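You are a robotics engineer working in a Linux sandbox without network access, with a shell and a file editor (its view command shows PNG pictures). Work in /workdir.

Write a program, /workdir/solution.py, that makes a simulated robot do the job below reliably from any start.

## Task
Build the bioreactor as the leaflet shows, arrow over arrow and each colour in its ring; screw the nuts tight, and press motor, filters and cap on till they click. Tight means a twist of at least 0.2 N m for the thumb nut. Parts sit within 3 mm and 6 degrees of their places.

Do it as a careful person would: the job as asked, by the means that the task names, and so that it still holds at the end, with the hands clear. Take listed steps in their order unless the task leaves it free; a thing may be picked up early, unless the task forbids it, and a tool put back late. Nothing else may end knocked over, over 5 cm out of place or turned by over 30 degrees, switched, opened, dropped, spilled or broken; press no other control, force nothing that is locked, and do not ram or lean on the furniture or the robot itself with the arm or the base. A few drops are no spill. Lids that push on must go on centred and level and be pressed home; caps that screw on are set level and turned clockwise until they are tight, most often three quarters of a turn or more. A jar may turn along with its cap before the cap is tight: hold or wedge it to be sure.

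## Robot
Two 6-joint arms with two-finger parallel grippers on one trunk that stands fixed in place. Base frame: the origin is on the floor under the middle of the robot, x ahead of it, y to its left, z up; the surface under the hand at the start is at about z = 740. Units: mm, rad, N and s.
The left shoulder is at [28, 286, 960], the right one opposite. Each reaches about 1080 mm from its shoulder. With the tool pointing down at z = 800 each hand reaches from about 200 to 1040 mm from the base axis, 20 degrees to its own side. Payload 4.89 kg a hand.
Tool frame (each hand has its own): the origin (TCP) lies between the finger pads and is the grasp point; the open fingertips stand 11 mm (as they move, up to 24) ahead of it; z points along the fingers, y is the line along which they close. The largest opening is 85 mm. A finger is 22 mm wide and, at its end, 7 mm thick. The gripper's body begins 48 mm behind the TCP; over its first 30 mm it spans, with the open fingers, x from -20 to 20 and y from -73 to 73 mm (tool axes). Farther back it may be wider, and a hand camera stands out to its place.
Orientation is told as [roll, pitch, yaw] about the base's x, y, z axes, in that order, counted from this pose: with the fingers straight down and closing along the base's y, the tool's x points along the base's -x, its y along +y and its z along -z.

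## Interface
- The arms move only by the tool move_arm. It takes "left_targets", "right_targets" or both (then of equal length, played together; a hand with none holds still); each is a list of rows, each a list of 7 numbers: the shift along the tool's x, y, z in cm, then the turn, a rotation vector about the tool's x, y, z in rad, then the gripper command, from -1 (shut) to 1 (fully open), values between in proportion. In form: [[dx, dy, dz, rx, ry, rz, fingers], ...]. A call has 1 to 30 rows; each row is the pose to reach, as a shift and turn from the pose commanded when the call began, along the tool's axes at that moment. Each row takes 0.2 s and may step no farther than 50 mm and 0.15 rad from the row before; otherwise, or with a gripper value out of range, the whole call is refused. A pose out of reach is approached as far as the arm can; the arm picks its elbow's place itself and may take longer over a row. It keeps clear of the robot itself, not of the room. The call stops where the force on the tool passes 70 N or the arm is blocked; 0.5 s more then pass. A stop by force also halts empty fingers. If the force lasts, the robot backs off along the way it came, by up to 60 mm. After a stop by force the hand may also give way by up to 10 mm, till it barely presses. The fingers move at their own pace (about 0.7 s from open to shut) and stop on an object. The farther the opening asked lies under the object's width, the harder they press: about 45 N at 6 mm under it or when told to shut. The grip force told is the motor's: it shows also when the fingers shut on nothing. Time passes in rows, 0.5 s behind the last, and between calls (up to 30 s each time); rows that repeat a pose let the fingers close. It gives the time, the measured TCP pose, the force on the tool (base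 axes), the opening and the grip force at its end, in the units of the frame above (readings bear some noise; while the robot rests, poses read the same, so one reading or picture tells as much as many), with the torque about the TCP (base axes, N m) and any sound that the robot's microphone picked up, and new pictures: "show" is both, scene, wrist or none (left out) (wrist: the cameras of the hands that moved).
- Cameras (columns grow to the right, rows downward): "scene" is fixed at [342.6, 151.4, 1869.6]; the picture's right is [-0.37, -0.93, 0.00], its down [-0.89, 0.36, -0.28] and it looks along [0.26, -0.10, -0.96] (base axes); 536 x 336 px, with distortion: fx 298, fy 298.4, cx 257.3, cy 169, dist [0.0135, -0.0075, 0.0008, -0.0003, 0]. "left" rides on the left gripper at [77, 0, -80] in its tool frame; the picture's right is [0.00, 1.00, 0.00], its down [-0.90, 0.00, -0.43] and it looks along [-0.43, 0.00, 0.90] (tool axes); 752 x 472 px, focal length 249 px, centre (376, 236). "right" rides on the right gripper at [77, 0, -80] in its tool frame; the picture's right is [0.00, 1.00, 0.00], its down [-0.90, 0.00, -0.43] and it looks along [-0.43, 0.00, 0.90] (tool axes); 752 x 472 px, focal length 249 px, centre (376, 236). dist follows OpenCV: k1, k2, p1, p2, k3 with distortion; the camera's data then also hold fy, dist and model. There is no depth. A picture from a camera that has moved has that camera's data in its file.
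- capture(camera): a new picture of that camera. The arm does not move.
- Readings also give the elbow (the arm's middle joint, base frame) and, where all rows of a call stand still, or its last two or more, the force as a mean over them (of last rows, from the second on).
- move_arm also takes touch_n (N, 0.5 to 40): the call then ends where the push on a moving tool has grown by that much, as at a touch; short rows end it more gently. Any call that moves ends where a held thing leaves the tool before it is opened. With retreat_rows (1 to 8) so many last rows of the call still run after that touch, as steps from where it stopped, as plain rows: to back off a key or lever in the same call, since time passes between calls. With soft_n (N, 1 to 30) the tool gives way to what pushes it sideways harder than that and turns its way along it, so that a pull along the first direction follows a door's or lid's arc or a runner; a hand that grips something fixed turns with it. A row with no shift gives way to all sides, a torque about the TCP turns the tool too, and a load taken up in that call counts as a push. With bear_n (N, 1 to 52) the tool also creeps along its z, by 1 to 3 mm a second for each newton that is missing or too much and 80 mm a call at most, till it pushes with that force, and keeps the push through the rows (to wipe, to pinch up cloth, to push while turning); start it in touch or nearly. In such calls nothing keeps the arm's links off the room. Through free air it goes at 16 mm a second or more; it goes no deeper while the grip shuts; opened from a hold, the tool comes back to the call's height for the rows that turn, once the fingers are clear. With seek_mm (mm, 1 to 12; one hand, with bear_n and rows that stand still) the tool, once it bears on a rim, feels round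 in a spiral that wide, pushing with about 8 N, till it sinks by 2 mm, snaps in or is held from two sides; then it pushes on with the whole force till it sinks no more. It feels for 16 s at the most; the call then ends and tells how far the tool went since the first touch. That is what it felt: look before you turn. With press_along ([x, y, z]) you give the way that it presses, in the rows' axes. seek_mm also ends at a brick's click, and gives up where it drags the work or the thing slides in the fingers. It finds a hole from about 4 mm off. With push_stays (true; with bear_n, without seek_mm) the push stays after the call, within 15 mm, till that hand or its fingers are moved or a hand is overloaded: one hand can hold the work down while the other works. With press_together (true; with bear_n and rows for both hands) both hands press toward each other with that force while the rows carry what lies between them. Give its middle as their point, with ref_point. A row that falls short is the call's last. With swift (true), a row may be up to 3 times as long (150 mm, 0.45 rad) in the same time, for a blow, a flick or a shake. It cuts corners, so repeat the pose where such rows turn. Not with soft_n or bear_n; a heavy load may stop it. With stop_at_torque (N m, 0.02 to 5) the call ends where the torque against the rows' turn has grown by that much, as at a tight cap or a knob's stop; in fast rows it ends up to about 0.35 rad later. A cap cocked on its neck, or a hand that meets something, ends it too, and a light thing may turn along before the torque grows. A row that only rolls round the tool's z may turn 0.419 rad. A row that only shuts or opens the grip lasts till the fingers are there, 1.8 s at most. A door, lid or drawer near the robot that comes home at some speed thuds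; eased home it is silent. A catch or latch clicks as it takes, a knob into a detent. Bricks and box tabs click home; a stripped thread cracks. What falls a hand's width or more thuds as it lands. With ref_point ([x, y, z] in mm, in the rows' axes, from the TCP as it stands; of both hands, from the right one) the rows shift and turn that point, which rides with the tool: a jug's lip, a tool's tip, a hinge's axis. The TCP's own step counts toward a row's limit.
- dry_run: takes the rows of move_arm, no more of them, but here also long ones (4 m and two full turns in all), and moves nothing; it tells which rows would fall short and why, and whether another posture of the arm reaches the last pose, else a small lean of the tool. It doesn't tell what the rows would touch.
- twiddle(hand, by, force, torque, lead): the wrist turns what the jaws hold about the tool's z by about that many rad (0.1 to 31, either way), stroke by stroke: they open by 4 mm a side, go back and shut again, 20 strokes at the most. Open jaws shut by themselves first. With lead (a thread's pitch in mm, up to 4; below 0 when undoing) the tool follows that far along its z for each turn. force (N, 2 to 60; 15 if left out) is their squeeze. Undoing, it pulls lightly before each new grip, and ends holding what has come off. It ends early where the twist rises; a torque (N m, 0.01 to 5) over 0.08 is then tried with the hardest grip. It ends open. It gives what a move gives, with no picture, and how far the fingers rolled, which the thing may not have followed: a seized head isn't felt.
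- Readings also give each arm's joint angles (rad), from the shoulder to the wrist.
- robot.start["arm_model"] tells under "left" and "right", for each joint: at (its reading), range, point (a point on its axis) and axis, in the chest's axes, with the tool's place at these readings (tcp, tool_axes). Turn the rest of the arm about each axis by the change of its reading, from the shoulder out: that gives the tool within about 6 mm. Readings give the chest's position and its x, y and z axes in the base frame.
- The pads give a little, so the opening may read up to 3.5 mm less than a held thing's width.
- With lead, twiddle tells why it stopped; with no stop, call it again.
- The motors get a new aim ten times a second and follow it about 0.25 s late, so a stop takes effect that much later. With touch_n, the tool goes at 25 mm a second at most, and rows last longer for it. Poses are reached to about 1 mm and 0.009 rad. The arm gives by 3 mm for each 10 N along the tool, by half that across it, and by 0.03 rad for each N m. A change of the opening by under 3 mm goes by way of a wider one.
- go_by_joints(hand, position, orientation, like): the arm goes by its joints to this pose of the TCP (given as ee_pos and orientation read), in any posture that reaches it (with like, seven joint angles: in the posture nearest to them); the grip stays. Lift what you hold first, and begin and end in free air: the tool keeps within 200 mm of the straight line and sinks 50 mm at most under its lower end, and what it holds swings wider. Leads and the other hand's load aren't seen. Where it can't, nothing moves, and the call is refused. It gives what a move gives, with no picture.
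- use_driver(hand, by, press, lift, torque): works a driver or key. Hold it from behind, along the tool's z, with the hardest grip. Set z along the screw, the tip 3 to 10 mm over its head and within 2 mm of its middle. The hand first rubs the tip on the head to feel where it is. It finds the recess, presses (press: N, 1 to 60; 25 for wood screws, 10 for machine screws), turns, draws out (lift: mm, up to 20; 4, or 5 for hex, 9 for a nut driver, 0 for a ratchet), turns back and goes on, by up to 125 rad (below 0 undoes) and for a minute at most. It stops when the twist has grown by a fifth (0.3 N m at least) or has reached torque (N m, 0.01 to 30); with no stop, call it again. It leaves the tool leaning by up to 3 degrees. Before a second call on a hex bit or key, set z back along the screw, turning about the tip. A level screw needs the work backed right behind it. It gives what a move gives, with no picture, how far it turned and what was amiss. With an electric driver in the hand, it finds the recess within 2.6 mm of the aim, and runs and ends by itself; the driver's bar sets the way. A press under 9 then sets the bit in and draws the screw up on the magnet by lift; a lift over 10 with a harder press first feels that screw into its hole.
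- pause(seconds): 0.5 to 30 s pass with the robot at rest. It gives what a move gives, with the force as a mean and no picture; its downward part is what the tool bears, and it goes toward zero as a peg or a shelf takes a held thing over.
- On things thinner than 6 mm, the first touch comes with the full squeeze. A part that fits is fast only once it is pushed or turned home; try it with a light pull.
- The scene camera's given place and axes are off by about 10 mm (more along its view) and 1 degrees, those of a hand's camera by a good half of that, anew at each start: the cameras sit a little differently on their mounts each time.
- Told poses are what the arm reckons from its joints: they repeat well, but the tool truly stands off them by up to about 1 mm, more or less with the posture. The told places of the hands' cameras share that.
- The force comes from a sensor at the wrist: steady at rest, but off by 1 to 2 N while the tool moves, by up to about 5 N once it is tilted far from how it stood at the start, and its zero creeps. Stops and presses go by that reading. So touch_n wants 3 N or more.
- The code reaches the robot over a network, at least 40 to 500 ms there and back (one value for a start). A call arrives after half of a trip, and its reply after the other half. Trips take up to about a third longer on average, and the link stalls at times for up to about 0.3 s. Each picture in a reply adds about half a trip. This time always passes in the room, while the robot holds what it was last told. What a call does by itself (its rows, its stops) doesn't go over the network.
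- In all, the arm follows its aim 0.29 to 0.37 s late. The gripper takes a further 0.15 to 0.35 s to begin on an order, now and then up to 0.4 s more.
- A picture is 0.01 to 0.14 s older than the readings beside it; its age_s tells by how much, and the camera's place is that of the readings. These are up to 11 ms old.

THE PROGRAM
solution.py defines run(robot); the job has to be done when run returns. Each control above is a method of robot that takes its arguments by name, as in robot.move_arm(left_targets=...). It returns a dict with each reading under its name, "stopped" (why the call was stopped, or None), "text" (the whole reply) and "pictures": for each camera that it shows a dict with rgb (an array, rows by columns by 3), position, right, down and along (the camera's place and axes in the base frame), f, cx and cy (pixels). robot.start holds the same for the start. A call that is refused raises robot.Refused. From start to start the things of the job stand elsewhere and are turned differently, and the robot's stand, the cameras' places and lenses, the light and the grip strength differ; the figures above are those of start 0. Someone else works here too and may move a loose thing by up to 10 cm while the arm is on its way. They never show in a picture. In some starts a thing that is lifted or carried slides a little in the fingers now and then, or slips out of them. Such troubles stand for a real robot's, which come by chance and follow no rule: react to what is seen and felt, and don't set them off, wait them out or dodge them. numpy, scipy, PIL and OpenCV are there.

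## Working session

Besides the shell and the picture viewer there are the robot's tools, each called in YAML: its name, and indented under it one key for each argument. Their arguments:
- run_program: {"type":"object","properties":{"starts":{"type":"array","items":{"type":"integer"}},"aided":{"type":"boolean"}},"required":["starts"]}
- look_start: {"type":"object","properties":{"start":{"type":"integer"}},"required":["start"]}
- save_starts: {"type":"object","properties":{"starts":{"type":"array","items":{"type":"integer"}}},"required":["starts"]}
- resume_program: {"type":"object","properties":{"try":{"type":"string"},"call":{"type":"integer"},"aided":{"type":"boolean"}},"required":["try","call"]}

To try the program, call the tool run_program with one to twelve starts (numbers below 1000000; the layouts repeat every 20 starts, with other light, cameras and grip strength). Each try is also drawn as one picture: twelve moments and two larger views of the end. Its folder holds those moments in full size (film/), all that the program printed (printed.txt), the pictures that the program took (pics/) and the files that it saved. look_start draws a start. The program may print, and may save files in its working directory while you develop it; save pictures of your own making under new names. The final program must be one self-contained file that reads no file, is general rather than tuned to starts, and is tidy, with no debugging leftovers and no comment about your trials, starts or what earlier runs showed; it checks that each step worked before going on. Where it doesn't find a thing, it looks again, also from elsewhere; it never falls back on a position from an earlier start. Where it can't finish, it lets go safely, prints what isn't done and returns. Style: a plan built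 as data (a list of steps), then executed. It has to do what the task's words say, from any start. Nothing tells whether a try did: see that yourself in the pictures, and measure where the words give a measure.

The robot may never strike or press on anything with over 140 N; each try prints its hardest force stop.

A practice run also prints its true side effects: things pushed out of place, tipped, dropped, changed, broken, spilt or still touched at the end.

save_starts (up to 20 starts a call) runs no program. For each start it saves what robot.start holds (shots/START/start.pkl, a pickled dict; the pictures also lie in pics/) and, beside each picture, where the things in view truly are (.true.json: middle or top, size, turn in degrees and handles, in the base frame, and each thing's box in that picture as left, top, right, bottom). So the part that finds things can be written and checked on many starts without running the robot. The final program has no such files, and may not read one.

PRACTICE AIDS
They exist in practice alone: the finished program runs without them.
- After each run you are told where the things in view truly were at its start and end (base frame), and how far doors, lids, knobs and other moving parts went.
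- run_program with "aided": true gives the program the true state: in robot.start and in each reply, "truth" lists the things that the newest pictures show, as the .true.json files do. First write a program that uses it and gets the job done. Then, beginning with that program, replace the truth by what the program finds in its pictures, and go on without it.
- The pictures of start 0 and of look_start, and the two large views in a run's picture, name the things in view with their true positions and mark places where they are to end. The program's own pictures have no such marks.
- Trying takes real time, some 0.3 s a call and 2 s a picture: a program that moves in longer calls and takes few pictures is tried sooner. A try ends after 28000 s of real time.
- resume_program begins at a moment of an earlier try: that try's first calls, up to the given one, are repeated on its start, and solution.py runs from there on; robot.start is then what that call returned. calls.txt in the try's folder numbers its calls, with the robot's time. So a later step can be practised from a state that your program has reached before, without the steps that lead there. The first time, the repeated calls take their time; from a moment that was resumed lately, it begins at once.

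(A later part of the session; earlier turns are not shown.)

```bash
cd /workdir; ls; wc -l src/*; cat src/a_head.py src/b_geom.py src/c_parts.py
```

```text
dev.py
devlog.py
ex.py
lib0.py
pics
runs
shots
solution.py
src
start0
tmp
tools.py
   13 src/a_head.py
  176 src/b_geom.py
   79 src/c_parts.py
  178 src/d_vision.py
  123 src/f_hand.py
  569 total
"""Builds the bench bioreactor of the leaflet with two arms and their hand cameras.

Every part is a set of tubes and boxes. The same shapes serve to find the part in
pictures, to keep the hands clear of it, and to check that it sits in its place.
Lengths are in mm, angles in rad, poses are 4 x 4 matrices in the base frame.
"""
from collections import namedtuple
from functools import cached_property, lru_cache

import cv2
import numpy as np
from scipy.spatial.transform import Rotation

# ----------------------------------------------------------------------------- geometry

UP = np.array([0.0, 0.0, 1.0])
Tube = namedtuple("Tube", "colour r z0 z1 bore x y", defaults=(0.0, 0.0, 0.0))
Box = namedtuple("Box", "colour x0 x1 y0 y1 z0 z1")
Line = namedtuple("Line", "colour a b")


def shift(x=0.0, y=0.0, z=0.0):
    pose = np.eye(4)
    pose[:3, 3] = x, y, z
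    return pose


def turn(x=0.0, y=0.0, z=0.0):
    pose = np.eye(4)
    pose[:3, :3] = Rotation.from_rotvec([x, y, z]).as_matrix()
    return pose


def inverse(pose):
    return np.linalg.inv(pose)


def carry(pose, points):
    return np.asarray(points, float) @ pose[:3, :3].T + pose[:3, 3]


def rotvec(pose):
    return Rotation.from_matrix(pose[:3, :3]).as_rotvec()


def heading(pose):
    return np.arctan2(pose[1, 0], pose[0, 0])


def lean(pose):
    return np.arccos(np.clip(pose[2, 2], -1, 1))


def wrap(angle):
    return (angle + np.pi) % (2 * np.pi) - np.pi


def unit(v):
    return v / (np.linalg.norm(v, axis=-1, keepdims=True) + 1e-12)


def polar(r, degrees):
    return r * np.cos(np.radians(degrees)), r * np.sin(np.radians(degrees))


def ramp(value, low, high):
    return np.clip((value - low) / (high - low), 0, 1)


def nudged(pose, step):
    """The pose shifted by step[:3] and turned about its own origin by step[3:], in base axes."""
    new = turn(*step[3:]) @ pose
    new[:3, 3] = pose[:3, 3] + step[:3]
    return new


def slab(origin, rays, low, high):
    a, b = (low - origin) / rays, (high - origin) / rays
    return np.minimum(a, b), np.maximum(a, b)


class Body:
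    """A rigid thing: its solids in its own frame, and its pose."""

    def __init__(self, name, solids, pose=None):
        self.name, self.solids, self.pose = name, solids, pose
        self.tubes = np.array([s[1:] for s in solids if isinstance(s, Tube)], float).reshape(-1, 6)
        self.boxes = np.array([s[1:] for s in solids if isinstance(s, Box)], float).reshape(-1, 6)
        r, z0, z1, _, x, y = self.tubes.T
        bounds = np.vstack([np.c_[x - r, x + r, y - r, y + r, z0, z1], self.boxes])
        self.low, self.high = bounds[:, ::2].min(0), bounds[:, 1::2].max(0)
        self.radius = np.linalg.norm(self.high - self.low) / 2

    def at(self, pose):
        return Body(self.name, self.solids, pose)

    @property
    def place(self):
        return self.pose[:3, 3]

    @property
    def middle(self):
        return carry(self.pose, (self.low + self.high) / 2)

    def hides(self, eye, points, grow):
        """Which points lie behind this body, grown by some mm, as seen from the eye."""
        rays = points - eye
        along = np.clip(rays @ (self.middle - eye) / np.sum(rays ** 2, 1), 0, 1)
        near = np.linalg.norm(eye + along[:, None] * rays - self.middle, axis=1) < self.radius + abs(grow)
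        hidden = np.zeros(len(points), bool)
        if not near.any():
            return hidden
        o = carry(inverse(self.pose), eye)
        d = (rays[near] @ self.pose[:3, :3] + 1e-9).T[:, :, None]
        spans = [slab(o[k], d[k], self.boxes[:, 2 * k] - grow, self.boxes[:, 2 * k + 1] + grow) for k in range(3)]
        enter, leave = np.max([s[0] for s in spans], 0), np.min([s[1] for s in spans], 0)
        hit = np.any((enter < np.minimum(leave, 1)) & (leave > 0), 1)
        r, z0, z1, bore, x, y = self.tubes.T
        flat = d[0] ** 2 + d[1] ** 2
        mid = ((x - o[0]) * d[0] + (y - o[1]) * d[1]) / flat
        miss = (x - o[0]) ** 2 + (y - o[1]) ** 2 - mid ** 2 * flat
        outer = np.sqrt(np.maximum((r + grow) ** 2 - miss, 0) / flat)
        inner = np.sqrt(np.maximum(np.where(bore > 0, bore - grow, 0) ** 2 - miss, 0) / flat)
        enter, leave = slab(o[2], d[2], z0 - grow, z1 + grow)
        enter, leave = np.maximum(enter, mid - outer), np.minimum(leave, mid + outer)
        enter = np.where(abs(enter - mid) < inner, mid + inner, enter)
        thick = z1 - z0 + 2 * grow > 0
        hidden[near] = hit | np.any((enter < np.minimum(leave, 1)) & (leave > 0) & thick, 1)
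        return hidden

    def gap(self, points):
        """Distance of each point from the body; below zero inside it."""
        p = carry(inverse(self.pose), points)
        r, z0, z1, bore, x, y = self.tubes.T
        out = np.hypot(p[:, :1] - x, p[:, 1:2] - y)
        across = np.maximum(out - r, np.where(bore > 0, bore - out, -np.inf))
        height = np.maximum(z0 - p[:, 2:], p[:, 2:] - z1)
        tubes = np.hypot(np.maximum(across, 0), np.maximum(height, 0)) + np.minimum(np.maximum(across, height), 0)
        q = np.maximum(self.boxes[:, ::2] - p[:, None], p[:, None] - self.boxes[:, 1::2])
        boxes = np.linalg.norm(np.maximum(q, 0), axis=2) + np.minimum(q.max(2), 0)
        return np.hstack([tubes, boxes]).min(1)

    def skin(self, spacing):
        """Points all over the surface, in the body's frame."""
        def steps(a, b):
            return np.linspace(a, b, int(np.ceil((b - a) / spacing)) + 1)
        points = []
        for r, z0, z1, bore, x, y in self.tubes:
            rings = [(r, z) for z in steps(z0, z1)] + [(s, z) for s in steps(bore, r)[:-1] for z in (z0, z1)]
            points += [circle(s, z, x, y, spacing)[0] for s, z in rings]
        for box in self.boxes:
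            grid = np.stack(np.meshgrid(*[steps(*box[k:k + 2]) for k in (0, 2, 4)]), -1).reshape(-1, 3)
            points.append(grid[np.any((grid == box[::2]) | (grid == box[1::2]), 1)])
        return np.vstack(points)

    def outline(self, eye, spacing):
        """Points on the edges that may show from the eye, and the edges' directions (own frame)."""
        eye = carry(inverse(self.pose), eye)
        edges = []
        for s in self.solids:
            if s.colour is None:
                continue
            if isinstance(s, Tube):
                edges += [circle(r, z, s.x, s.y, spacing) for r in {s.r, s.bore} - {0} for z in {s.z0, s.z1}]
                bearing = np.arctan2(eye[1] - s.y, eye[0] - s.x)
                graze = np.arccos(min(1, s.r / (np.hypot(eye[0] - s.x, eye[1] - s.y) + 1e-9)))
                for a in (bearing - graze, bearing + graze) if graze > 0 and s.z1 - s.z0 > 2 else ():
                    x, y = s.x + s.r * np.cos(a), s.y + s.r * np.sin(a)
                    edges.append(segment((x, y, s.z0), (x, y, s.z1), spacing))
            elif isinstance(s, Line):
                edges.append(segment(s.a, s.b, spacing))
            else:
                corners = np.array([[x, y, z] for x in s[1:3] for y in s[3:5] for z in s[5:7]])
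                edges += [segment(corners[i], corners[i | bit], spacing)
                          for i in range(8) for bit in (1, 2, 4) if not i & bit]
        return np.vstack([e[0] for e in edges]), np.vstack([e[1] for e in edges])


def circle(r, z, x, y, spacing):
    a = np.linspace(0, 2 * np.pi, int(np.clip(2 * np.pi * r / spacing, 8, 96)), endpoint=False)
    return np.c_[x + r * np.cos(a), y + r * np.sin(a), z + 0 * a], np.c_[-np.sin(a), np.cos(a), 0 * a]


def segment(a, b, spacing):
    a, b = np.array(a, float), np.array(b, float)
    n = int(min(np.linalg.norm(b - a) / spacing, 30))
    return a + ((np.arange(n) + 0.5) / max(n, 1))[:, None] * (b - a), np.tile(unit(b - a), (n, 1))


# ----------------------------------------------------------------------------- the parts

TABLE = 740.0
STUDS = [polar(72, a) for a in (90, 215, 325)]
PORTS = {c: polar(38, 60 * k) for k, c in enumerate(("yellow", "purple", "dark", "green", "red", "blue"))}
PORT_BORES = dict(yellow=4.5, purple=4.5, dark=6.6, green=4.5, red=7.6, blue=7.6)
RINGS = dict(green=(126, 48), yellow=(126, 0), blue=(126, -48))
RACK_HOLES = dict(red=(-75, -24), blue=(-25, -24), yellow=(25, -24), green=(75, -24), purple=(75, 24),
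                  dark=(20, 24), tan=(-50, 24))
DECK, RACK_TOP = 24.0, 107.0


def bottle(colour):
    return [Tube("white", 16.5, 0, 53), Tube(None, 14, 53, 60), Tube(colour, 12, 60, 73)]


def probe(colour, r):
    return [Tube("steel", r, 0, 79), Tube(colour, 8, 79, 109), Tube("steel", 5, 109, 119)]


def pipe(colour, length):
    return [Tube("steel", 3, 0, length), Tube(colour, 8, length, length + 20),
            Tube("steel", 3, length + 20, length + 30)]


def air_filter(colour):
    return [Tube("white", 6, 0, 11.5), Tube(None, 13.5, 11.5, 12.5), Tube(colour, 14, 12.5, 19.2),
            Tube("white", 14, 20, 20), Tube("white", 3, 20, 32)]


NUT = [Tube(None, 7.5, 0, 5), Tube("dark", 13.3, 5, 16, 3.2)]
SHAPES = {
    "stand": [Box("slate", -96, 154, -88, 92, 6, DECK), Tube("steel", 62, DECK, 42, 57.5)]
    + [Tube(c, 21.5, DECK, 38, 17.8, *xy) for c, xy in RINGS.items()]
    + [Tube("steel", r, z0, z1, 0, *xy) for xy in STUDS for r, z0, z1 in ((5, DECK, 116), (3, 116, 137))],
    "rack": [Box("white", -108.5, 108.5, -52.5, 52.5, 92, RACK_TOP), Box(None, -107, 107, -51, 51, 0, 92)],
    "green bottle": bottle("green"), "yellow bottle": bottle("yellow"), "blue bottle": bottle("blue"),
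    "vessel": [Tube(None, 54.5, 0, 86, 52), Tube(None, 62, 86, 90, 52), Tube("glass", 62, 90, 90, 52),
               Tube("glass", 54.5, 0, 0)],
    "gasket": [Tube("red", 50, 0, 9, 47), Tube("red", 62, 9, 12, 47)],
    "head plate": [Tube("steel", 84, 0, 8, 18), Tube("steel", 22, 8, 25, 18)]
    + [Tube(c, 10.4, 8, 12, PORT_BORES[c], *xy) for c, xy in PORTS.items()]
    + [Tube("dark", 3.55, 8, 8, 0, *xy) for xy in STUDS],
    "nut 1": NUT, "nut 2": NUT, "nut 3": NUT,
    "stirrer": [Tube(None, 16, 0, 13), Tube("steel", 3, 13, 76), Tube("tan", 17.5, 76, 97), Tube("tan", 20.5, 97, 101),
                Tube("tan", 14.5, 101, 118), Tube("steel", 4.5, 118, 128)],
    "temperature probe": probe("yellow", 3), "oxygen probe": probe("blue", 6), "acidity probe": probe("red", 6),
    "condenser": [Tube("steel", 5, 0, 15), Tube("dark", 10, 17, 29), Tube("steel", 10, 29, 64),
                  Tube("steel", 3, 64, 75)],
    "sampling pipe": pipe("purple", 71), "sparger": pipe("green", 83),
    "motor": [Tube("steel", 15.5, 0, 10), Tube("dark", 15.5, 10, 46), Tube("dark", 13.5, 46, 48),
              Tube("steel", 4, 48, 53)],
    "cap": [Tube("purple", 5.5, 0, 8), Tube("purple", 6.5, 8, 18)],
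    "exhaust filter": air_filter("dark"), "air filter": air_filter("green"),
}


def fingertip(width):
    """How far the fingertips stand ahead of the TCP at this opening."""
    return np.sqrt(57.15 ** 2 - (width / 2 - 4.9) ** 2) - 32


def gripper(width, pose=None):
    """The fingers and their links in the tool frame, with the pads' clean edges as lines."""
    tip, w = fingertip(width), width / 2
    boxes = [(11, w, w + 7, tip - 37.5, tip), (8, w + 7, w + 14, tip - 40, tip - 6),
             (15, w, w + 22, tip - 50, tip - 38), (15, w + 15, w + 35, tip - 58, tip - 43),
             (20, min(w, 15), w + 14, -60, tip - 48), (11, w + 22, 48 + 0.7 * w, -60, tip - 55),
             (20, 0, 68 + 0.2 * w, -93, -58)]
    lines = [((x, y, tip - 36), (x, y, tip - 6)) for x, y in ((-11, w), (11, w + 1.45), (11, w + 6.65))]
    lines += [((-6, w, tip - 0.2), (6, w, tip - 0.2)), ((11, w + 2, tip - 37.5), (11, w + 6, tip - 37.5)),
              ((11, w + 1, tip - 3.3), (11, w + 6, tip - 3.3))]
    solids = [Box(None, -20, 20, -30, 30, -100, -48)]
    for side in (1, -1):
        solids += [Box(None, -x, x, *sorted((side * y0, side * y1)), z0, z1) for x, y0, y1, z0, z1 in boxes]
        solids += [Line("dark", *(np.array(ends) * [1, side, 1])) for ends in lines]
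    return Body("gripper", solids, pose)
```

```bash
cd /workdir; cat src/d_vision.py src/f_hand.py
```

```text
# ----------------------------------------------------------------------------- pictures

HUES = dict(red=(4, 14), yellow=(43, 11), green=(135, 32), blue=(216, 20), purple=(280, 26), tan=(36, 12))
FLAT = np.array([30, 30, 0.01, 1e-5, 1e-5, 0.2])


class Camera:
    """A hand camera, with the correction of its mount that calibration finds."""

    def __init__(self):
        self.mount = np.eye(4)


class View:
    """One picture of a hand camera, with the hand as it stood."""

    def __init__(self, picture, camera, hand):
        self.rgb = picture["rgb"]
        self.f, self.centre = picture["f"], np.array([picture["cx"], picture["cy"]])
        self.told = shift(*picture["position"])
        axes = np.array([picture["right"], picture["down"], picture["along"]]).T
        self.told[:3, :3] = Rotation.from_matrix(axes).as_matrix()
        self.camera, self.hand = camera, hand
        self.maps = {}

    @property
    def pose(self):
        return self.told @ self.camera.mount

    @property
    def eye(self):
        return self.pose[:3, 3]

    def pixels(self, points):
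        pose = self.pose
        q = (points - pose[:3, 3]) @ pose[:3, :3]
        return self.centre + self.f * q[..., :2] / np.maximum(q[..., 2:], 1e-3)

    def inside(self, uv, margin=5):
        return np.all((uv > margin) & (uv < np.array(self.rgb.shape[1::-1]) - 1 - margin), -1)

    def shows(self, points, others=(), grow=1.5):
        """Which points are in the picture and hidden neither by the hand nor by other bodies."""
        seen = self.inside(self.pixels(points))
        eye = self.eye
        for body in [self.hand, *others]:
            if seen.any() and body.name != "vessel":
                seen[seen] = ~body.hides(eye, points[seen], grow)
        return seen

    @cached_property
    def balanced(self):
        """The picture with the table's grey at 1 in every channel."""
        x, y = np.meshgrid(np.arange(450, 1000, 12.0), np.arange(-550, 550, 12.0))
        points = np.c_[x.ravel(), y.ravel(), np.full(x.size, TABLE)]
        uv = self.pixels(points[self.shows(points)]).astype(int)
        grey = self.rgb[uv[:, 1], uv[:, 0]] if len(uv) > 50 else self.rgb[::8, ::8].reshape(-1, 3)
        level = grey.sum(1, dtype=float)
        low, high = np.percentile(level, [45, 80])
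        return self.rgb.astype(np.float32) / grey[(level >= low) & (level <= high)].mean(0).astype(np.float32)

    @cached_property
    def smooth(self):
        return cv2.GaussianBlur(self.balanced, (0, 0), 0.7)

    def likeness(self, colour):
        """For each pixel, from 0 to 1, how much it looks like this colour."""
        if colour not in self.maps:
            hue, saturation, value = cv2.split(cv2.cvtColor(self.smooth, cv2.COLOR_RGB2HSV))
            if colour in HUES:
                middle, width = HUES[colour]
                like = ramp(abs((hue - middle + 180) % 360 - 180), 1.5 * width, width) * ramp(value * saturation, 0.05, 0.12)
                if colour == "tan":
                    like *= ramp(saturation, 0.15, 0.25) * ramp(saturation, 0.68, 0.55)
                else:
                    like *= ramp(saturation, *((0.5, 0.65) if colour == "yellow" else (0.25, 0.42)))
            elif colour == "white":
                like = ramp(value, 0.85, 1.15) * ramp(saturation, 0.3, 0.18)
            else:
                like = ramp(value, 0.75, 0.55) * ramp(value * saturation, 0.2, 0.12)
            self.maps[colour] = (like * 255).astype(np.uint8)
        return self.maps[colour].astype(np.float32) / 255


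def sample(image, uv):
    uv = uv.astype(np.float32)
    return cv2.remap(image, uv[..., 0], uv[..., 1], cv2.INTER_LINEAR, borderMode=cv2.BORDER_REPLICATE)


def visible_edges(body, view, others):
    """Edge points of the body that the view shows: own frame, pixels, and normals in the picture."""
    eye = view.eye
    scale = np.linalg.norm(body.middle - eye) / view.f
    own, along = body.outline(eye, 3 * scale)
    points = carry(body.pose, own)
    if body.name == "gripper":
        seen = view.inside(view.pixels(points))
    else:
        seen = view.shows(points, [b for b in others if b.name != body.name])
    if body.name not in ("vessel", "gripper") and seen.any():
        seen[seen] = ~body.hides(eye, points[seen], -0.25)
    points, along = points[seen], along[seen] @ body.pose[:3, :3].T
    uv = view.pixels(points)
    tangent = unit(view.pixels(points + 0.1 * along) - uv)
    return own[seen], uv, tangent[:, ::-1] * [1, -1]


def contrast(view, uv, normal, offsets):
    """The picture's contrast across edges, at offsets (pixels) along their normals."""
    at = uv[:, None] + offsets[:, None] * normal[:, None]
    across, along = 0.6 * normal[:, None], normal[:, None, ::-1] * [1, -1]
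    step = sum(sample(view.smooth, at + k * along + across) - sample(view.smooth, at + k * along - across)
               for k in (-1, 0, 1))
    return np.linalg.norm(step, axis=2) / 3


Match = namedtuple("Match", "body view own normal target weight")


def match_edges(body, view, others, reach):
    """Pairs the body's edge points with the picture's edges within reach (pixels)."""
    own, uv, normal = visible_edges(body, view, others)
    if len(own) < 6:
        return None
    offsets = np.arange(-reach - 0.5, reach + 0.6, 0.5)
    strength = contrast(view, uv, normal, offsets)
    left, mid, right = strength[:, :-2], strength[:, 1:-1], strength[:, 2:]
    peaks = mid * ((mid >= left) & (mid > right))
    best = np.argmax(np.sqrt(peaks) * np.exp(-0.5 * (offsets[1:-1] / reach) ** 2), 1)
    pick = np.arange(len(own)), best
    bend = np.minimum(left[pick] + right[pick] - 2 * mid[pick], -1e-6)
    offset = offsets[best + 1] + np.clip(0.25 * (left[pick] - right[pick]) / bend, -0.25, 0.25)
    faint = 0.35 if body.name == "vessel" else 1.0
    weight = ramp(peaks[pick], 0.025 * faint, 0.15 * faint)
    return Match(body, view, own, normal, np.sum(uv * normal, 1) + offset, weight)


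def misfit(match):
    points = carry(match.body.pose, match.own)
    return np.sum(match.view.pixels(points) * match.normal, 1) - match.target, points


def fit(bodies, views, others=(), freedom=FLAT, reaches=(4, 2.5, 1.5), calibrate=False):
    """Moves the bodies, and with calibrate the cameras' mounts, until edges and pictures agree.

    freedom gives the expected size of the shift and turn along each base axis.
    """
    cameras = list(dict.fromkeys(v.camera for v in views)) if calibrate else []
    slot = {id(thing): slice(6 * k, 6 * k + 6) for k, thing in enumerate([*bodies, *cameras])}
    prior = np.concatenate([freedom] * len(bodies) + [[8, 8, 8, 0.015, 0.015, 0.015]] * len(cameras)) ** -2.0
    moved = np.zeros(len(prior))
    for reach in reaches:
        pairs = [(b, v, others) for v in views for b in bodies] + [(v.hand, v, ()) for v in views if calibrate]
        matches = [m for m in (match_edges(*pair, reach) for pair in pairs) if m]
        for _ in range(4):
            system, pull = np.diag(prior), -prior * moved
            for m in matches:
                error, points = misfit(m)
                axes = m.view.pose[:3, :3]
                q = (points - m.view.eye) @ axes
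                g = m.view.f / q[:, 2:] * np.c_[m.normal, -np.sum(m.normal * q[:, :2], 1) / q[:, 2]]
                blocks = {id(m.body): np.c_[g @ axes.T, np.cross(points - m.body.place, g @ axes.T)],
                          id(m.view.camera): -np.c_[g, np.cross(q, g)]}
                blocks = [(slot[key], block) for key, block in blocks.items() if key in slot]
                weight = m.weight / (1 + (error / (0.3 * reach)) ** 2) ** 2
                for rows, a in blocks:
                    pull[rows] -= a.T @ (weight * error)
                    for columns, b in blocks:
                        system[rows, columns] += a.T @ (weight[:, None] * b)
            step = np.linalg.solve(system, pull)
            moved += step
            for body in bodies:
                body.pose = nudged(body.pose, step[slot[id(body)]])
            for camera in cameras:
                part = step[slot[id(camera)]]
                camera.mount = camera.mount @ shift(*part[:3]) @ turn(*part[3:])


# ----------------------------------------------------------------------------- the arms

DOWN = turn(y=np.pi)
OPEN = 85.0
HOUSING = Body("housing", [Box(None, 60, 100, -20, 20, -118, -82), Box(None, -58, -30, -20, 20, -124, -82),
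                           Tube(None, 40, -190, -98)]).skin(14)


def tool_pose(place, yaw=0.0, pitch=0.0):
    """The tool pointing down, swung forward by pitch and then turned by yaw."""
    return shift(*place) @ turn(z=yaw) @ turn(y=-pitch) @ DOWN


@lru_cache(maxsize=None)
def hand_skin(width):
    return np.vstack([gripper(width).skin(8), HOUSING])


Posture = namedtuple("Posture", "spare bearing roll joints")


class Hand:
    """One arm: what it can reach, and its moves."""

    def __init__(self, robot, name):
        self.robot, self.name = robot, name
        self.side = 1 if name == "left" else -1
        self.shoulder = np.array(robot.start["chest position"]) + robot.start["arm_model"][name]["point"][0]
        self.camera = Camera()
        self.reply = robot.start
        self.aim, self.opening = self.pose, OPEN

    def reading(self, key):
        return np.array(self.reply[f"{self.name}_{key}"], float)

    @property
    def pose(self):
        pose = shift(*self.reading("ee_pos"))
        pose[:3, :3] = Rotation.from_euler("xyz", self.reading("orientation")).as_matrix()
        return pose @ DOWN

    @property
    def width(self):
        return float(self.reading("gripper_width"))

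    def posture(self, tool):
        """For a tool pose: the reach to spare, the arm's bearing, the wrist's roll, and points along the arm."""
        wrist = tool[:3, 3] - 242 * tool[:3, 2] - self.shoulder
        bearing = np.arctan2(wrist[1], wrist[0]) + self.side * np.arcsin(min(1, 134 / np.hypot(*wrist[:2])))
        ahead, across = np.array([np.cos(bearing), np.sin(bearing), 0]), np.array([-np.sin(bearing), np.cos(bearing), 0])
        link = unit(np.cross(tool[:3, 2], across))
        end = wrist - 100 * link + 127 * self.side * across
        span = np.hypot(end @ ahead, end[2])
        rise = np.arctan2(end[2], end @ ahead) + np.arccos(np.clip((span ** 2 + 425 ** 2 - 392 ** 2) / (850 * span), -1, 1))
        elbow = 425 * (np.cos(rise) * ahead + np.sin(rise) * UP)
        roll = np.arctan2(np.cross(link, tool[:3, 0]) @ tool[:3, 2], -link @ tool[:3, 0])
        joints = [wrist, wrist - 50 * link, wrist - 100 * link, (wrist - 100 * link + end) / 2, *np.linspace(end, elbow, 7)]
        return Posture(min(816 - span, span - 190, 100 * (3.0 - abs(roll))), bearing, roll, np.array(joints) + self.shoulder)

    def clearance(self, tool, width, bodies):
        """The least distance of hand and arm from the bodies; the table counts for all but the fingertips."""
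        skin, joints = carry(tool, hand_skin(round(width))), self.posture(tool).joints
        least = skin[:, 2].min() - TABLE + 8
        for body in bodies:
            near = np.linalg.norm(skin - body.middle, axis=1) < body.radius + 25
            least = min(least, body.gap(joints).min() - 56, body.gap(skin[near]).min() if near.any() else least)
        return least

    def glide(self, start, goal):
        """A function that gives the poses from start (0) to goal (1), rolling the way that the wrist allows."""
        ends = []
        for tool in (start, goal):
            frame = tool @ DOWN
            yaw = np.arctan2(frame[1, 0] - frame[0, 1], frame[0, 0] + frame[1, 1])
            posture = self.posture(tool)
            guess = posture.bearing + posture.roll
            ends.append(np.r_[tool[:3, 3], guess + wrap(yaw - guess), rotvec(turn(z=-yaw) @ frame)])

        def between(share):
            v = ends[0] + share * (ends[1] - ends[0])
            return shift(*v[:3]) @ turn(z=v[3]) @ turn(*v[4:]) @ DOWN
        change = ends[1] - ends[0]
        return between, np.linalg.norm(change[:3]), abs(change[3]) + np.linalg.norm(change[4:])

    def path(self, goals, step):
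        """Row poses through the goals; long legs start and end gently."""
        poses = [self.aim]
        for goal in goals:
            between, length, angle = self.glide(poses[-1], goal)
            n = int(np.ceil(max(length / step, angle / 0.14, 1e-3)))
            paces = np.r_[0.35, np.ones(n - 1), 0.45, 0.2] if length > 30 and step > 10 else np.ones(n)
            poses += [between(share) for share in np.cumsum(paces) / paces.sum()]
        return poses[1:]

    def play(self, poses, **options):
        """Runs the row poses, in as many calls as they take. Gives the reason for a stop, or None."""
        while poses:
            rows = []
            for pose in poses[:30]:
                relative = inverse(self.aim) @ pose
                rows.append([*(relative[:3, 3] / 10), *rotvec(relative), self.opening / 42.5 - 1])
                if np.linalg.norm(rows[-1][3:6]) > 2.8:
                    break
            self.reply = self.robot.move_arm(**{self.name + "_targets": [[float(v) for v in row] for row in rows]}, **options)
            self.aim, poses = poses[len(rows) - 1], poses[len(rows):]
            if self.reply["stopped"] or "bear_n" in options or "soft_n" in options:
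                self.aim = self.pose
            if self.reply["stopped"]:
                return self.reply["stopped"]
        return None

    def move(self, *goals, step=45, **options):
        return self.play(self.path(goals, step), **options)

    def grip(self, opening):
        self.opening = float(np.clip(opening, 0, OPEN))
        self.play([self.aim])

    def view(self):
        picture = self.robot.capture(camera=self.name)["pictures"][self.name]
        return View(picture, self.camera, gripper(self.width, self.pose))
```

```bash
cd /workdir; cat devlog.py ex.py dev.py tools.py; ls runs runs/008_start0 runs/006_start0
```

```text
# ---- development wrapper (not part of the final program)
import pickle as _pk
class _Log:
    def __init__(s,r): s._r=r; s.start=r.start; s.Refused=r.Refused; s.n=0; s.t=0; s.f=open('calls.log','w')
    def __getattr__(s,name):
        fn=getattr(s._r,name)
        def call(**k):
            o=fn(**k); s.n+=1
            h=k.get('hand') or k.get('camera') or ('left' if 'left_targets' in k else 'right')
            opt={a:b for a,b in k.items() if not a.endswith('_targets')}
            rows=k.get(h+'_targets')
            line=f"#{s.n} {name} {h} {opt}"
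            if rows: line+=f" n={len(rows)} last={[round(v,3) for v in rows[-1]]}"
            if h+'_ee_pos' in o:
                line+=f" -> t={o['time']} p={o[h+'_ee_pos']} o={o[h+'_orientation']} F={o[h+'_force']} T={o[h+'_torque']} w={o[h+'_gripper_width']} g={o[h+'_grip_force']}"
                ex=[l for l in o['text'].split('\n') if not l.startswith(('left_','right_','time','chest','left joints','right joints','pictures'))]
                if o['stopped'] or ex: line+=f" STOP={o['stopped']} {ex}"
            s.f.write(line+'\n'); s.f.flush()
            return o
        return call
def note(*a):
    _LOG.f.write('   >> '+' '.join(str(x) for x in a)+'\n'); _LOG.f.flush()
_run=run
def run(robot):
    global _LOG
    np.set_printoptions(precision=2,suppress=True,linewidth=170)
    _LOG=_Log(robot); _run(_LOG)
def grasp_pose(part,yaw,z,width,depth,side=0,pitch=0):
    return shift(*part)@shift(z=z)@turn(z=yaw)@shift(y=side)@turn(y=-pitch)@DOWN@shift(z=depth-fingertip(width))
def up(T,z): 
    T=T.copy(); T[2,3]=z; return T
def run(robot):
    L,R=Hand(robot,'left'),Hand(robot,'right')
    L.camera.mount=shift(0.86,-2.51,5.77)@turn(-.00791,.00675,-.00655)
    S=shift(679.3,-50.4,740)@turn(z=np.radians(12.1))
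    sy=np.radians(12.1)
    def pick(h,T,w,zt,op=14):
        h.opening=min(85,w+op); h.move(up(h.aim,max(zt,h.aim[2,3])),up(T,zt),shift(z=25)@T); h.move(T,step=10); h.grip(0); h.move(up(T,zt),step=25)
    def put(h,T,zt,w,entry):
        h.move(up(T,zt),shift(z=entry+5)@T); h.view()
        if not h.move(shift(z=entry-4)@T,step=1.5,touch_n=5):
            h.move(shift(z=-3)@T,step=2,touch_n=6)
        note('left',h.pose[:3,3]-T[:3,3])
        h.grip(w+8); h.move(up(h.aim,zt)); h.view()
    L.move(tool_pose([500,400,1050]))
    pick(R,grasp_pose([531.4,-232.9,740],0,66,24,5.5),24,980)
    put(R,grasp_pose(carry(S,[126,-48,24]),sy+np.pi/2,66,24,5.5),980,24,14)
    R.move(tool_pose([500,-500,1050]))
    pick(L,grasp_pose([558.4,380.8,740],0,88,10,14,57),10,1010)
    L.view()
    put(L,grasp_pose(carry(S,[0,0,24]),sy+np.radians(60),88,10,14,57),1010,10,18)
    pick(L,grasp_pose([583.2,165.2,740],0,10.5,15,3,54.5),15,940)
    L.view()
    put(L,grasp_pose(carry(S,[0,0,105+2]),sy+np.radians(60),10.5,15,3,54.5),940,15,7)
    T=grasp_pose([760.3,351.7,740],np.radians(-86.26+90),19,44,5.5)
    pick(L,T,44,950)
    L.view()
    put(L,grasp_pose(carry(S,[0,0,117]),sy+np.pi/2,19,44,5.5),950,44,20)
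    pick(L,grasp_pose([508.8,10,740],0,10.5,27,5),27,950)
    T=grasp_pose(carry(S,[0,72,125]),0,10.5,27,5)
    L.move(up(T,950),shift(z=17)@T); L.view()
    L.move(shift(z=-1)@T,step=1,touch_n=4); note(L.pose[:3,3]-T[:3,3]); L.view()
    for k in range(3):
        L.reply=robot.twiddle(hand='left',by=12,force=15,torque=0.3,lead=1.0); L.aim=L.pose; note(L.pose[:3,3]-T[:3,3]); L.view()
import glob,sys,pickle,os
sys.path.insert(0,'/workdir')
import tools as TL
_src=''.join(open(f).read() for f in sorted(glob.glob('/workdir/src/*.py')))
open('/workdir/tmp/all_src.py','w').write(_src)
exec(compile(_src,'/workdir/tmp/all_src.py','exec'))
np.set_printoptions(precision=2,suppress=True,linewidth=170)
MOUNT=np.eye(4); MOUNT[:3,3]=[77,0,-80]
_a=np.arcsin(0.43); MOUNT[:3,:3]=np.array([[0,1,0],[-np.cos(_a),0,-np.sin(_a)],[-np.sin(_a),0,np.cos(_a)]]).T
def mk(p,cam,w=85.3,o=None,h=None):
    v=View(p,cam,None)
    if o is not None and h+'_ee_pos' in o:
        T=shift(*o[h+'_ee_pos']); T[:3,:3]=Rotation.from_euler('xyz',o[h+'_orientation']).as_matrix()@np.diag([-1.,1,-1]); w=o[h+'_gripper_width']
    else: T=v.told@inverse(MOUNT)
    v.hand=gripper(w,T); return v
def cam_of(m):
    c=Camera(); c.mount=shift(*m[:3])@turn(*m[3:]); return c
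def draw(v,bodies,others=(),s=3,box=None,pad=15):
    E=[visible_edges(b,v,others)[1] for b in bodies]
    U=np.vstack(E)
    if box is None:
        if not len(U): return np.zeros((50,50,3),np.uint8)
        lo=np.maximum(U.min(0)-pad,0).astype(int); hi=(U.max(0)+pad).astype(int); box=(*lo,*hi)
    im=v.rgb[box[1]:box[3],box[0]:box[2],::-1]
    if s<0: s=-s/max(im.shape[:2])
    im=cv2.resize((255*(im/255.)**0.8).astype(np.uint8),None,fx=s,fy=s,interpolation=cv2.INTER_CUBIC)
    for u in U:
        q=(u-box[:2]+0.5)*s-0.5; cv2.circle(im,(int(round(q[0])),int(round(q[1]))),1,(255,255,0),-1)
    return im
def show(b): return f"{b.name}: {b.place} yaw {np.degrees(heading(b.pose)):.2f} lean {np.degrees(lean(b.pose)):.2f}"
import pickle,numpy as np,cv2,sys
def load(run,n):
    p,o=pickle.load(open(f'/workdir/runs/{run}/{n}.pkl','rb')); return p
def mont(ims,cols,out,labels=None):
    ims=[i.copy() for i in ims]
    if labels:
        for i,l in zip(ims,labels): cv2.putText(i,str(l),(5,20),0,0.6,(0,255,255),2)
    h=max(i.shape[0] for i in ims); w=max(i.shape[1] for i in ims)
    ims=[cv2.copyMakeBorder(i,0,h-i.shape[0],0,w-i.shape[1],0) for i in ims]
    while len(ims)%cols: ims.append(ims[0]*0)
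    cv2.imwrite(out,np.vstack([np.hstack(ims[r:r+cols]) for r in range(0,len(ims),cols)]))
def crops(run,names,out,box=(226,100,526,350),s=2.2,cols=2,flip=True):
    ims=[]
    for n in names:
        im=load(run,n)['rgb'][box[1]:box[3],box[0]:box[2],::-1]
        if flip: im=im[::-1,::-1]
        ims.append(cv2.resize(im,None,fx=s,fy=s,interpolation=cv2.INTER_CUBIC))
    mont(ims,cols,out,names)
from scipy.spatial.transform import Rotation as Rot
def pose(p,m):
    R=np.array([p['right'],p['down'],p['along']]).T
    u,_,vt=np.linalg.svd(R); R=u@vt
    return p['position']+R@m[:3], R@Rot.from_rotvec(m[3:6]).as_matrix()
def proj(p,m,X):
    c,R=pose(p,m); q=(np.asarray(X,float)-c)@R
    return np.stack([p['cx']+p['f']*q[...,0]/q[...,2],p['cy']+p['f']*q[...,1]/q[...,2]],-1)
def plane(p,m,O,U,V,ur,vr,s,grid=5):
    u=np.arange(ur[0],ur[1],1/s); v=np.arange(vr[1],vr[0],-1/s)
    X=np.array(O,float)+u[None,:,None]*np.array(U)+v[:,None,None]*np.array(V)
    uv=proj(p,m,X).astype(np.float32)
    im=cv2.remap(p['rgb'][:,:,::-1].copy(),uv[...,0],uv[...,1],cv2.INTER_CUBIC)
    im=(255*(im/255.)**0.75).astype(np.uint8)
    if grid:
        for a in range(int(np.ceil(ur[0]/grid))*grid,int(ur[1]),grid):
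            x=int(round((a-ur[0])*s))
            for b in range(int(np.ceil(vr[0]/grid))*grid,int(vr[1]),grid):
                y=int(round((vr[1]-b)*s)); cv2.circle(im,(x,y),1,(255,255,0) if a and b else (0,0,255),-1)
            if a%(2*grid)==0: cv2.putText(im,str(a),(x-8,im.shape[0]-3),0,0.35,(0,255,255),1)
        for b in range(int(np.ceil(vr[0]/grid))*grid,int(vr[1]),grid):
            if b%(2*grid)==0: cv2.putText(im,str(b),(1,int(round((vr[1]-b)*s))+3),0,0.35,(0,255,255),1)
    return im
def side(p,m,xy,z0,ur,vr,s,grid=5):
    c,R=pose(p,m); d=np.array([xy[0]-c[0],xy[1]-c[1],0]); d/=np.linalg.norm(d)
    return plane(p,m,[xy[0],xy[1],z0],[d[1],-d[0],0],[0,0,1],ur,vr,s,grid)
def top(p,m,xy,z,yaw,ur,vr,s,grid=5):
    a=np.radians(yaw)
    return plane(p,m,[xy[0],xy[1],z],[np.cos(a),np.sin(a),0],[-np.sin(a),np.cos(a),0],ur,vr,s,grid)
def tri(obs):
    A=np.zeros((3,3)); b=np.zeros(3)
    for p,m,uv in obs:
        c,R=pose(p,m); d=R@np.array([(uv[0]-p['cx'])/p['f'],(uv[1]-p['cy'])/p['f'],1]); d/=np.linalg.norm(d)
        M=np.eye(3)-np.outer(d,d); A+=M; b+=M@c
    X=np.linalg.solve(A,b)
    return X,[np.round(proj(p,m,X)-uv,1) for p,m,uv in obs]
ML=np.array([1.083,-2.91,5.97,-.0093,.0056,-.0071])
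MR=np.array([-2.55,1.75,-2.75,.0076,.0055,.0019])
runs:
002_start1
003_start0
004_start0
005_start0
006_start0
006_start1
006_start2
006_start3
006_start4
006_start5
006_start6
006_start7
006_start8
006_start9
007_start0
008_start0

runs/006_start0:
calls.txt
film
film.png
pics
printed.txt
solution.py
survey.pkl

runs/008_start0:
calls.log
calls.txt
film
film.png
pics
printed.txt
solution.py
```

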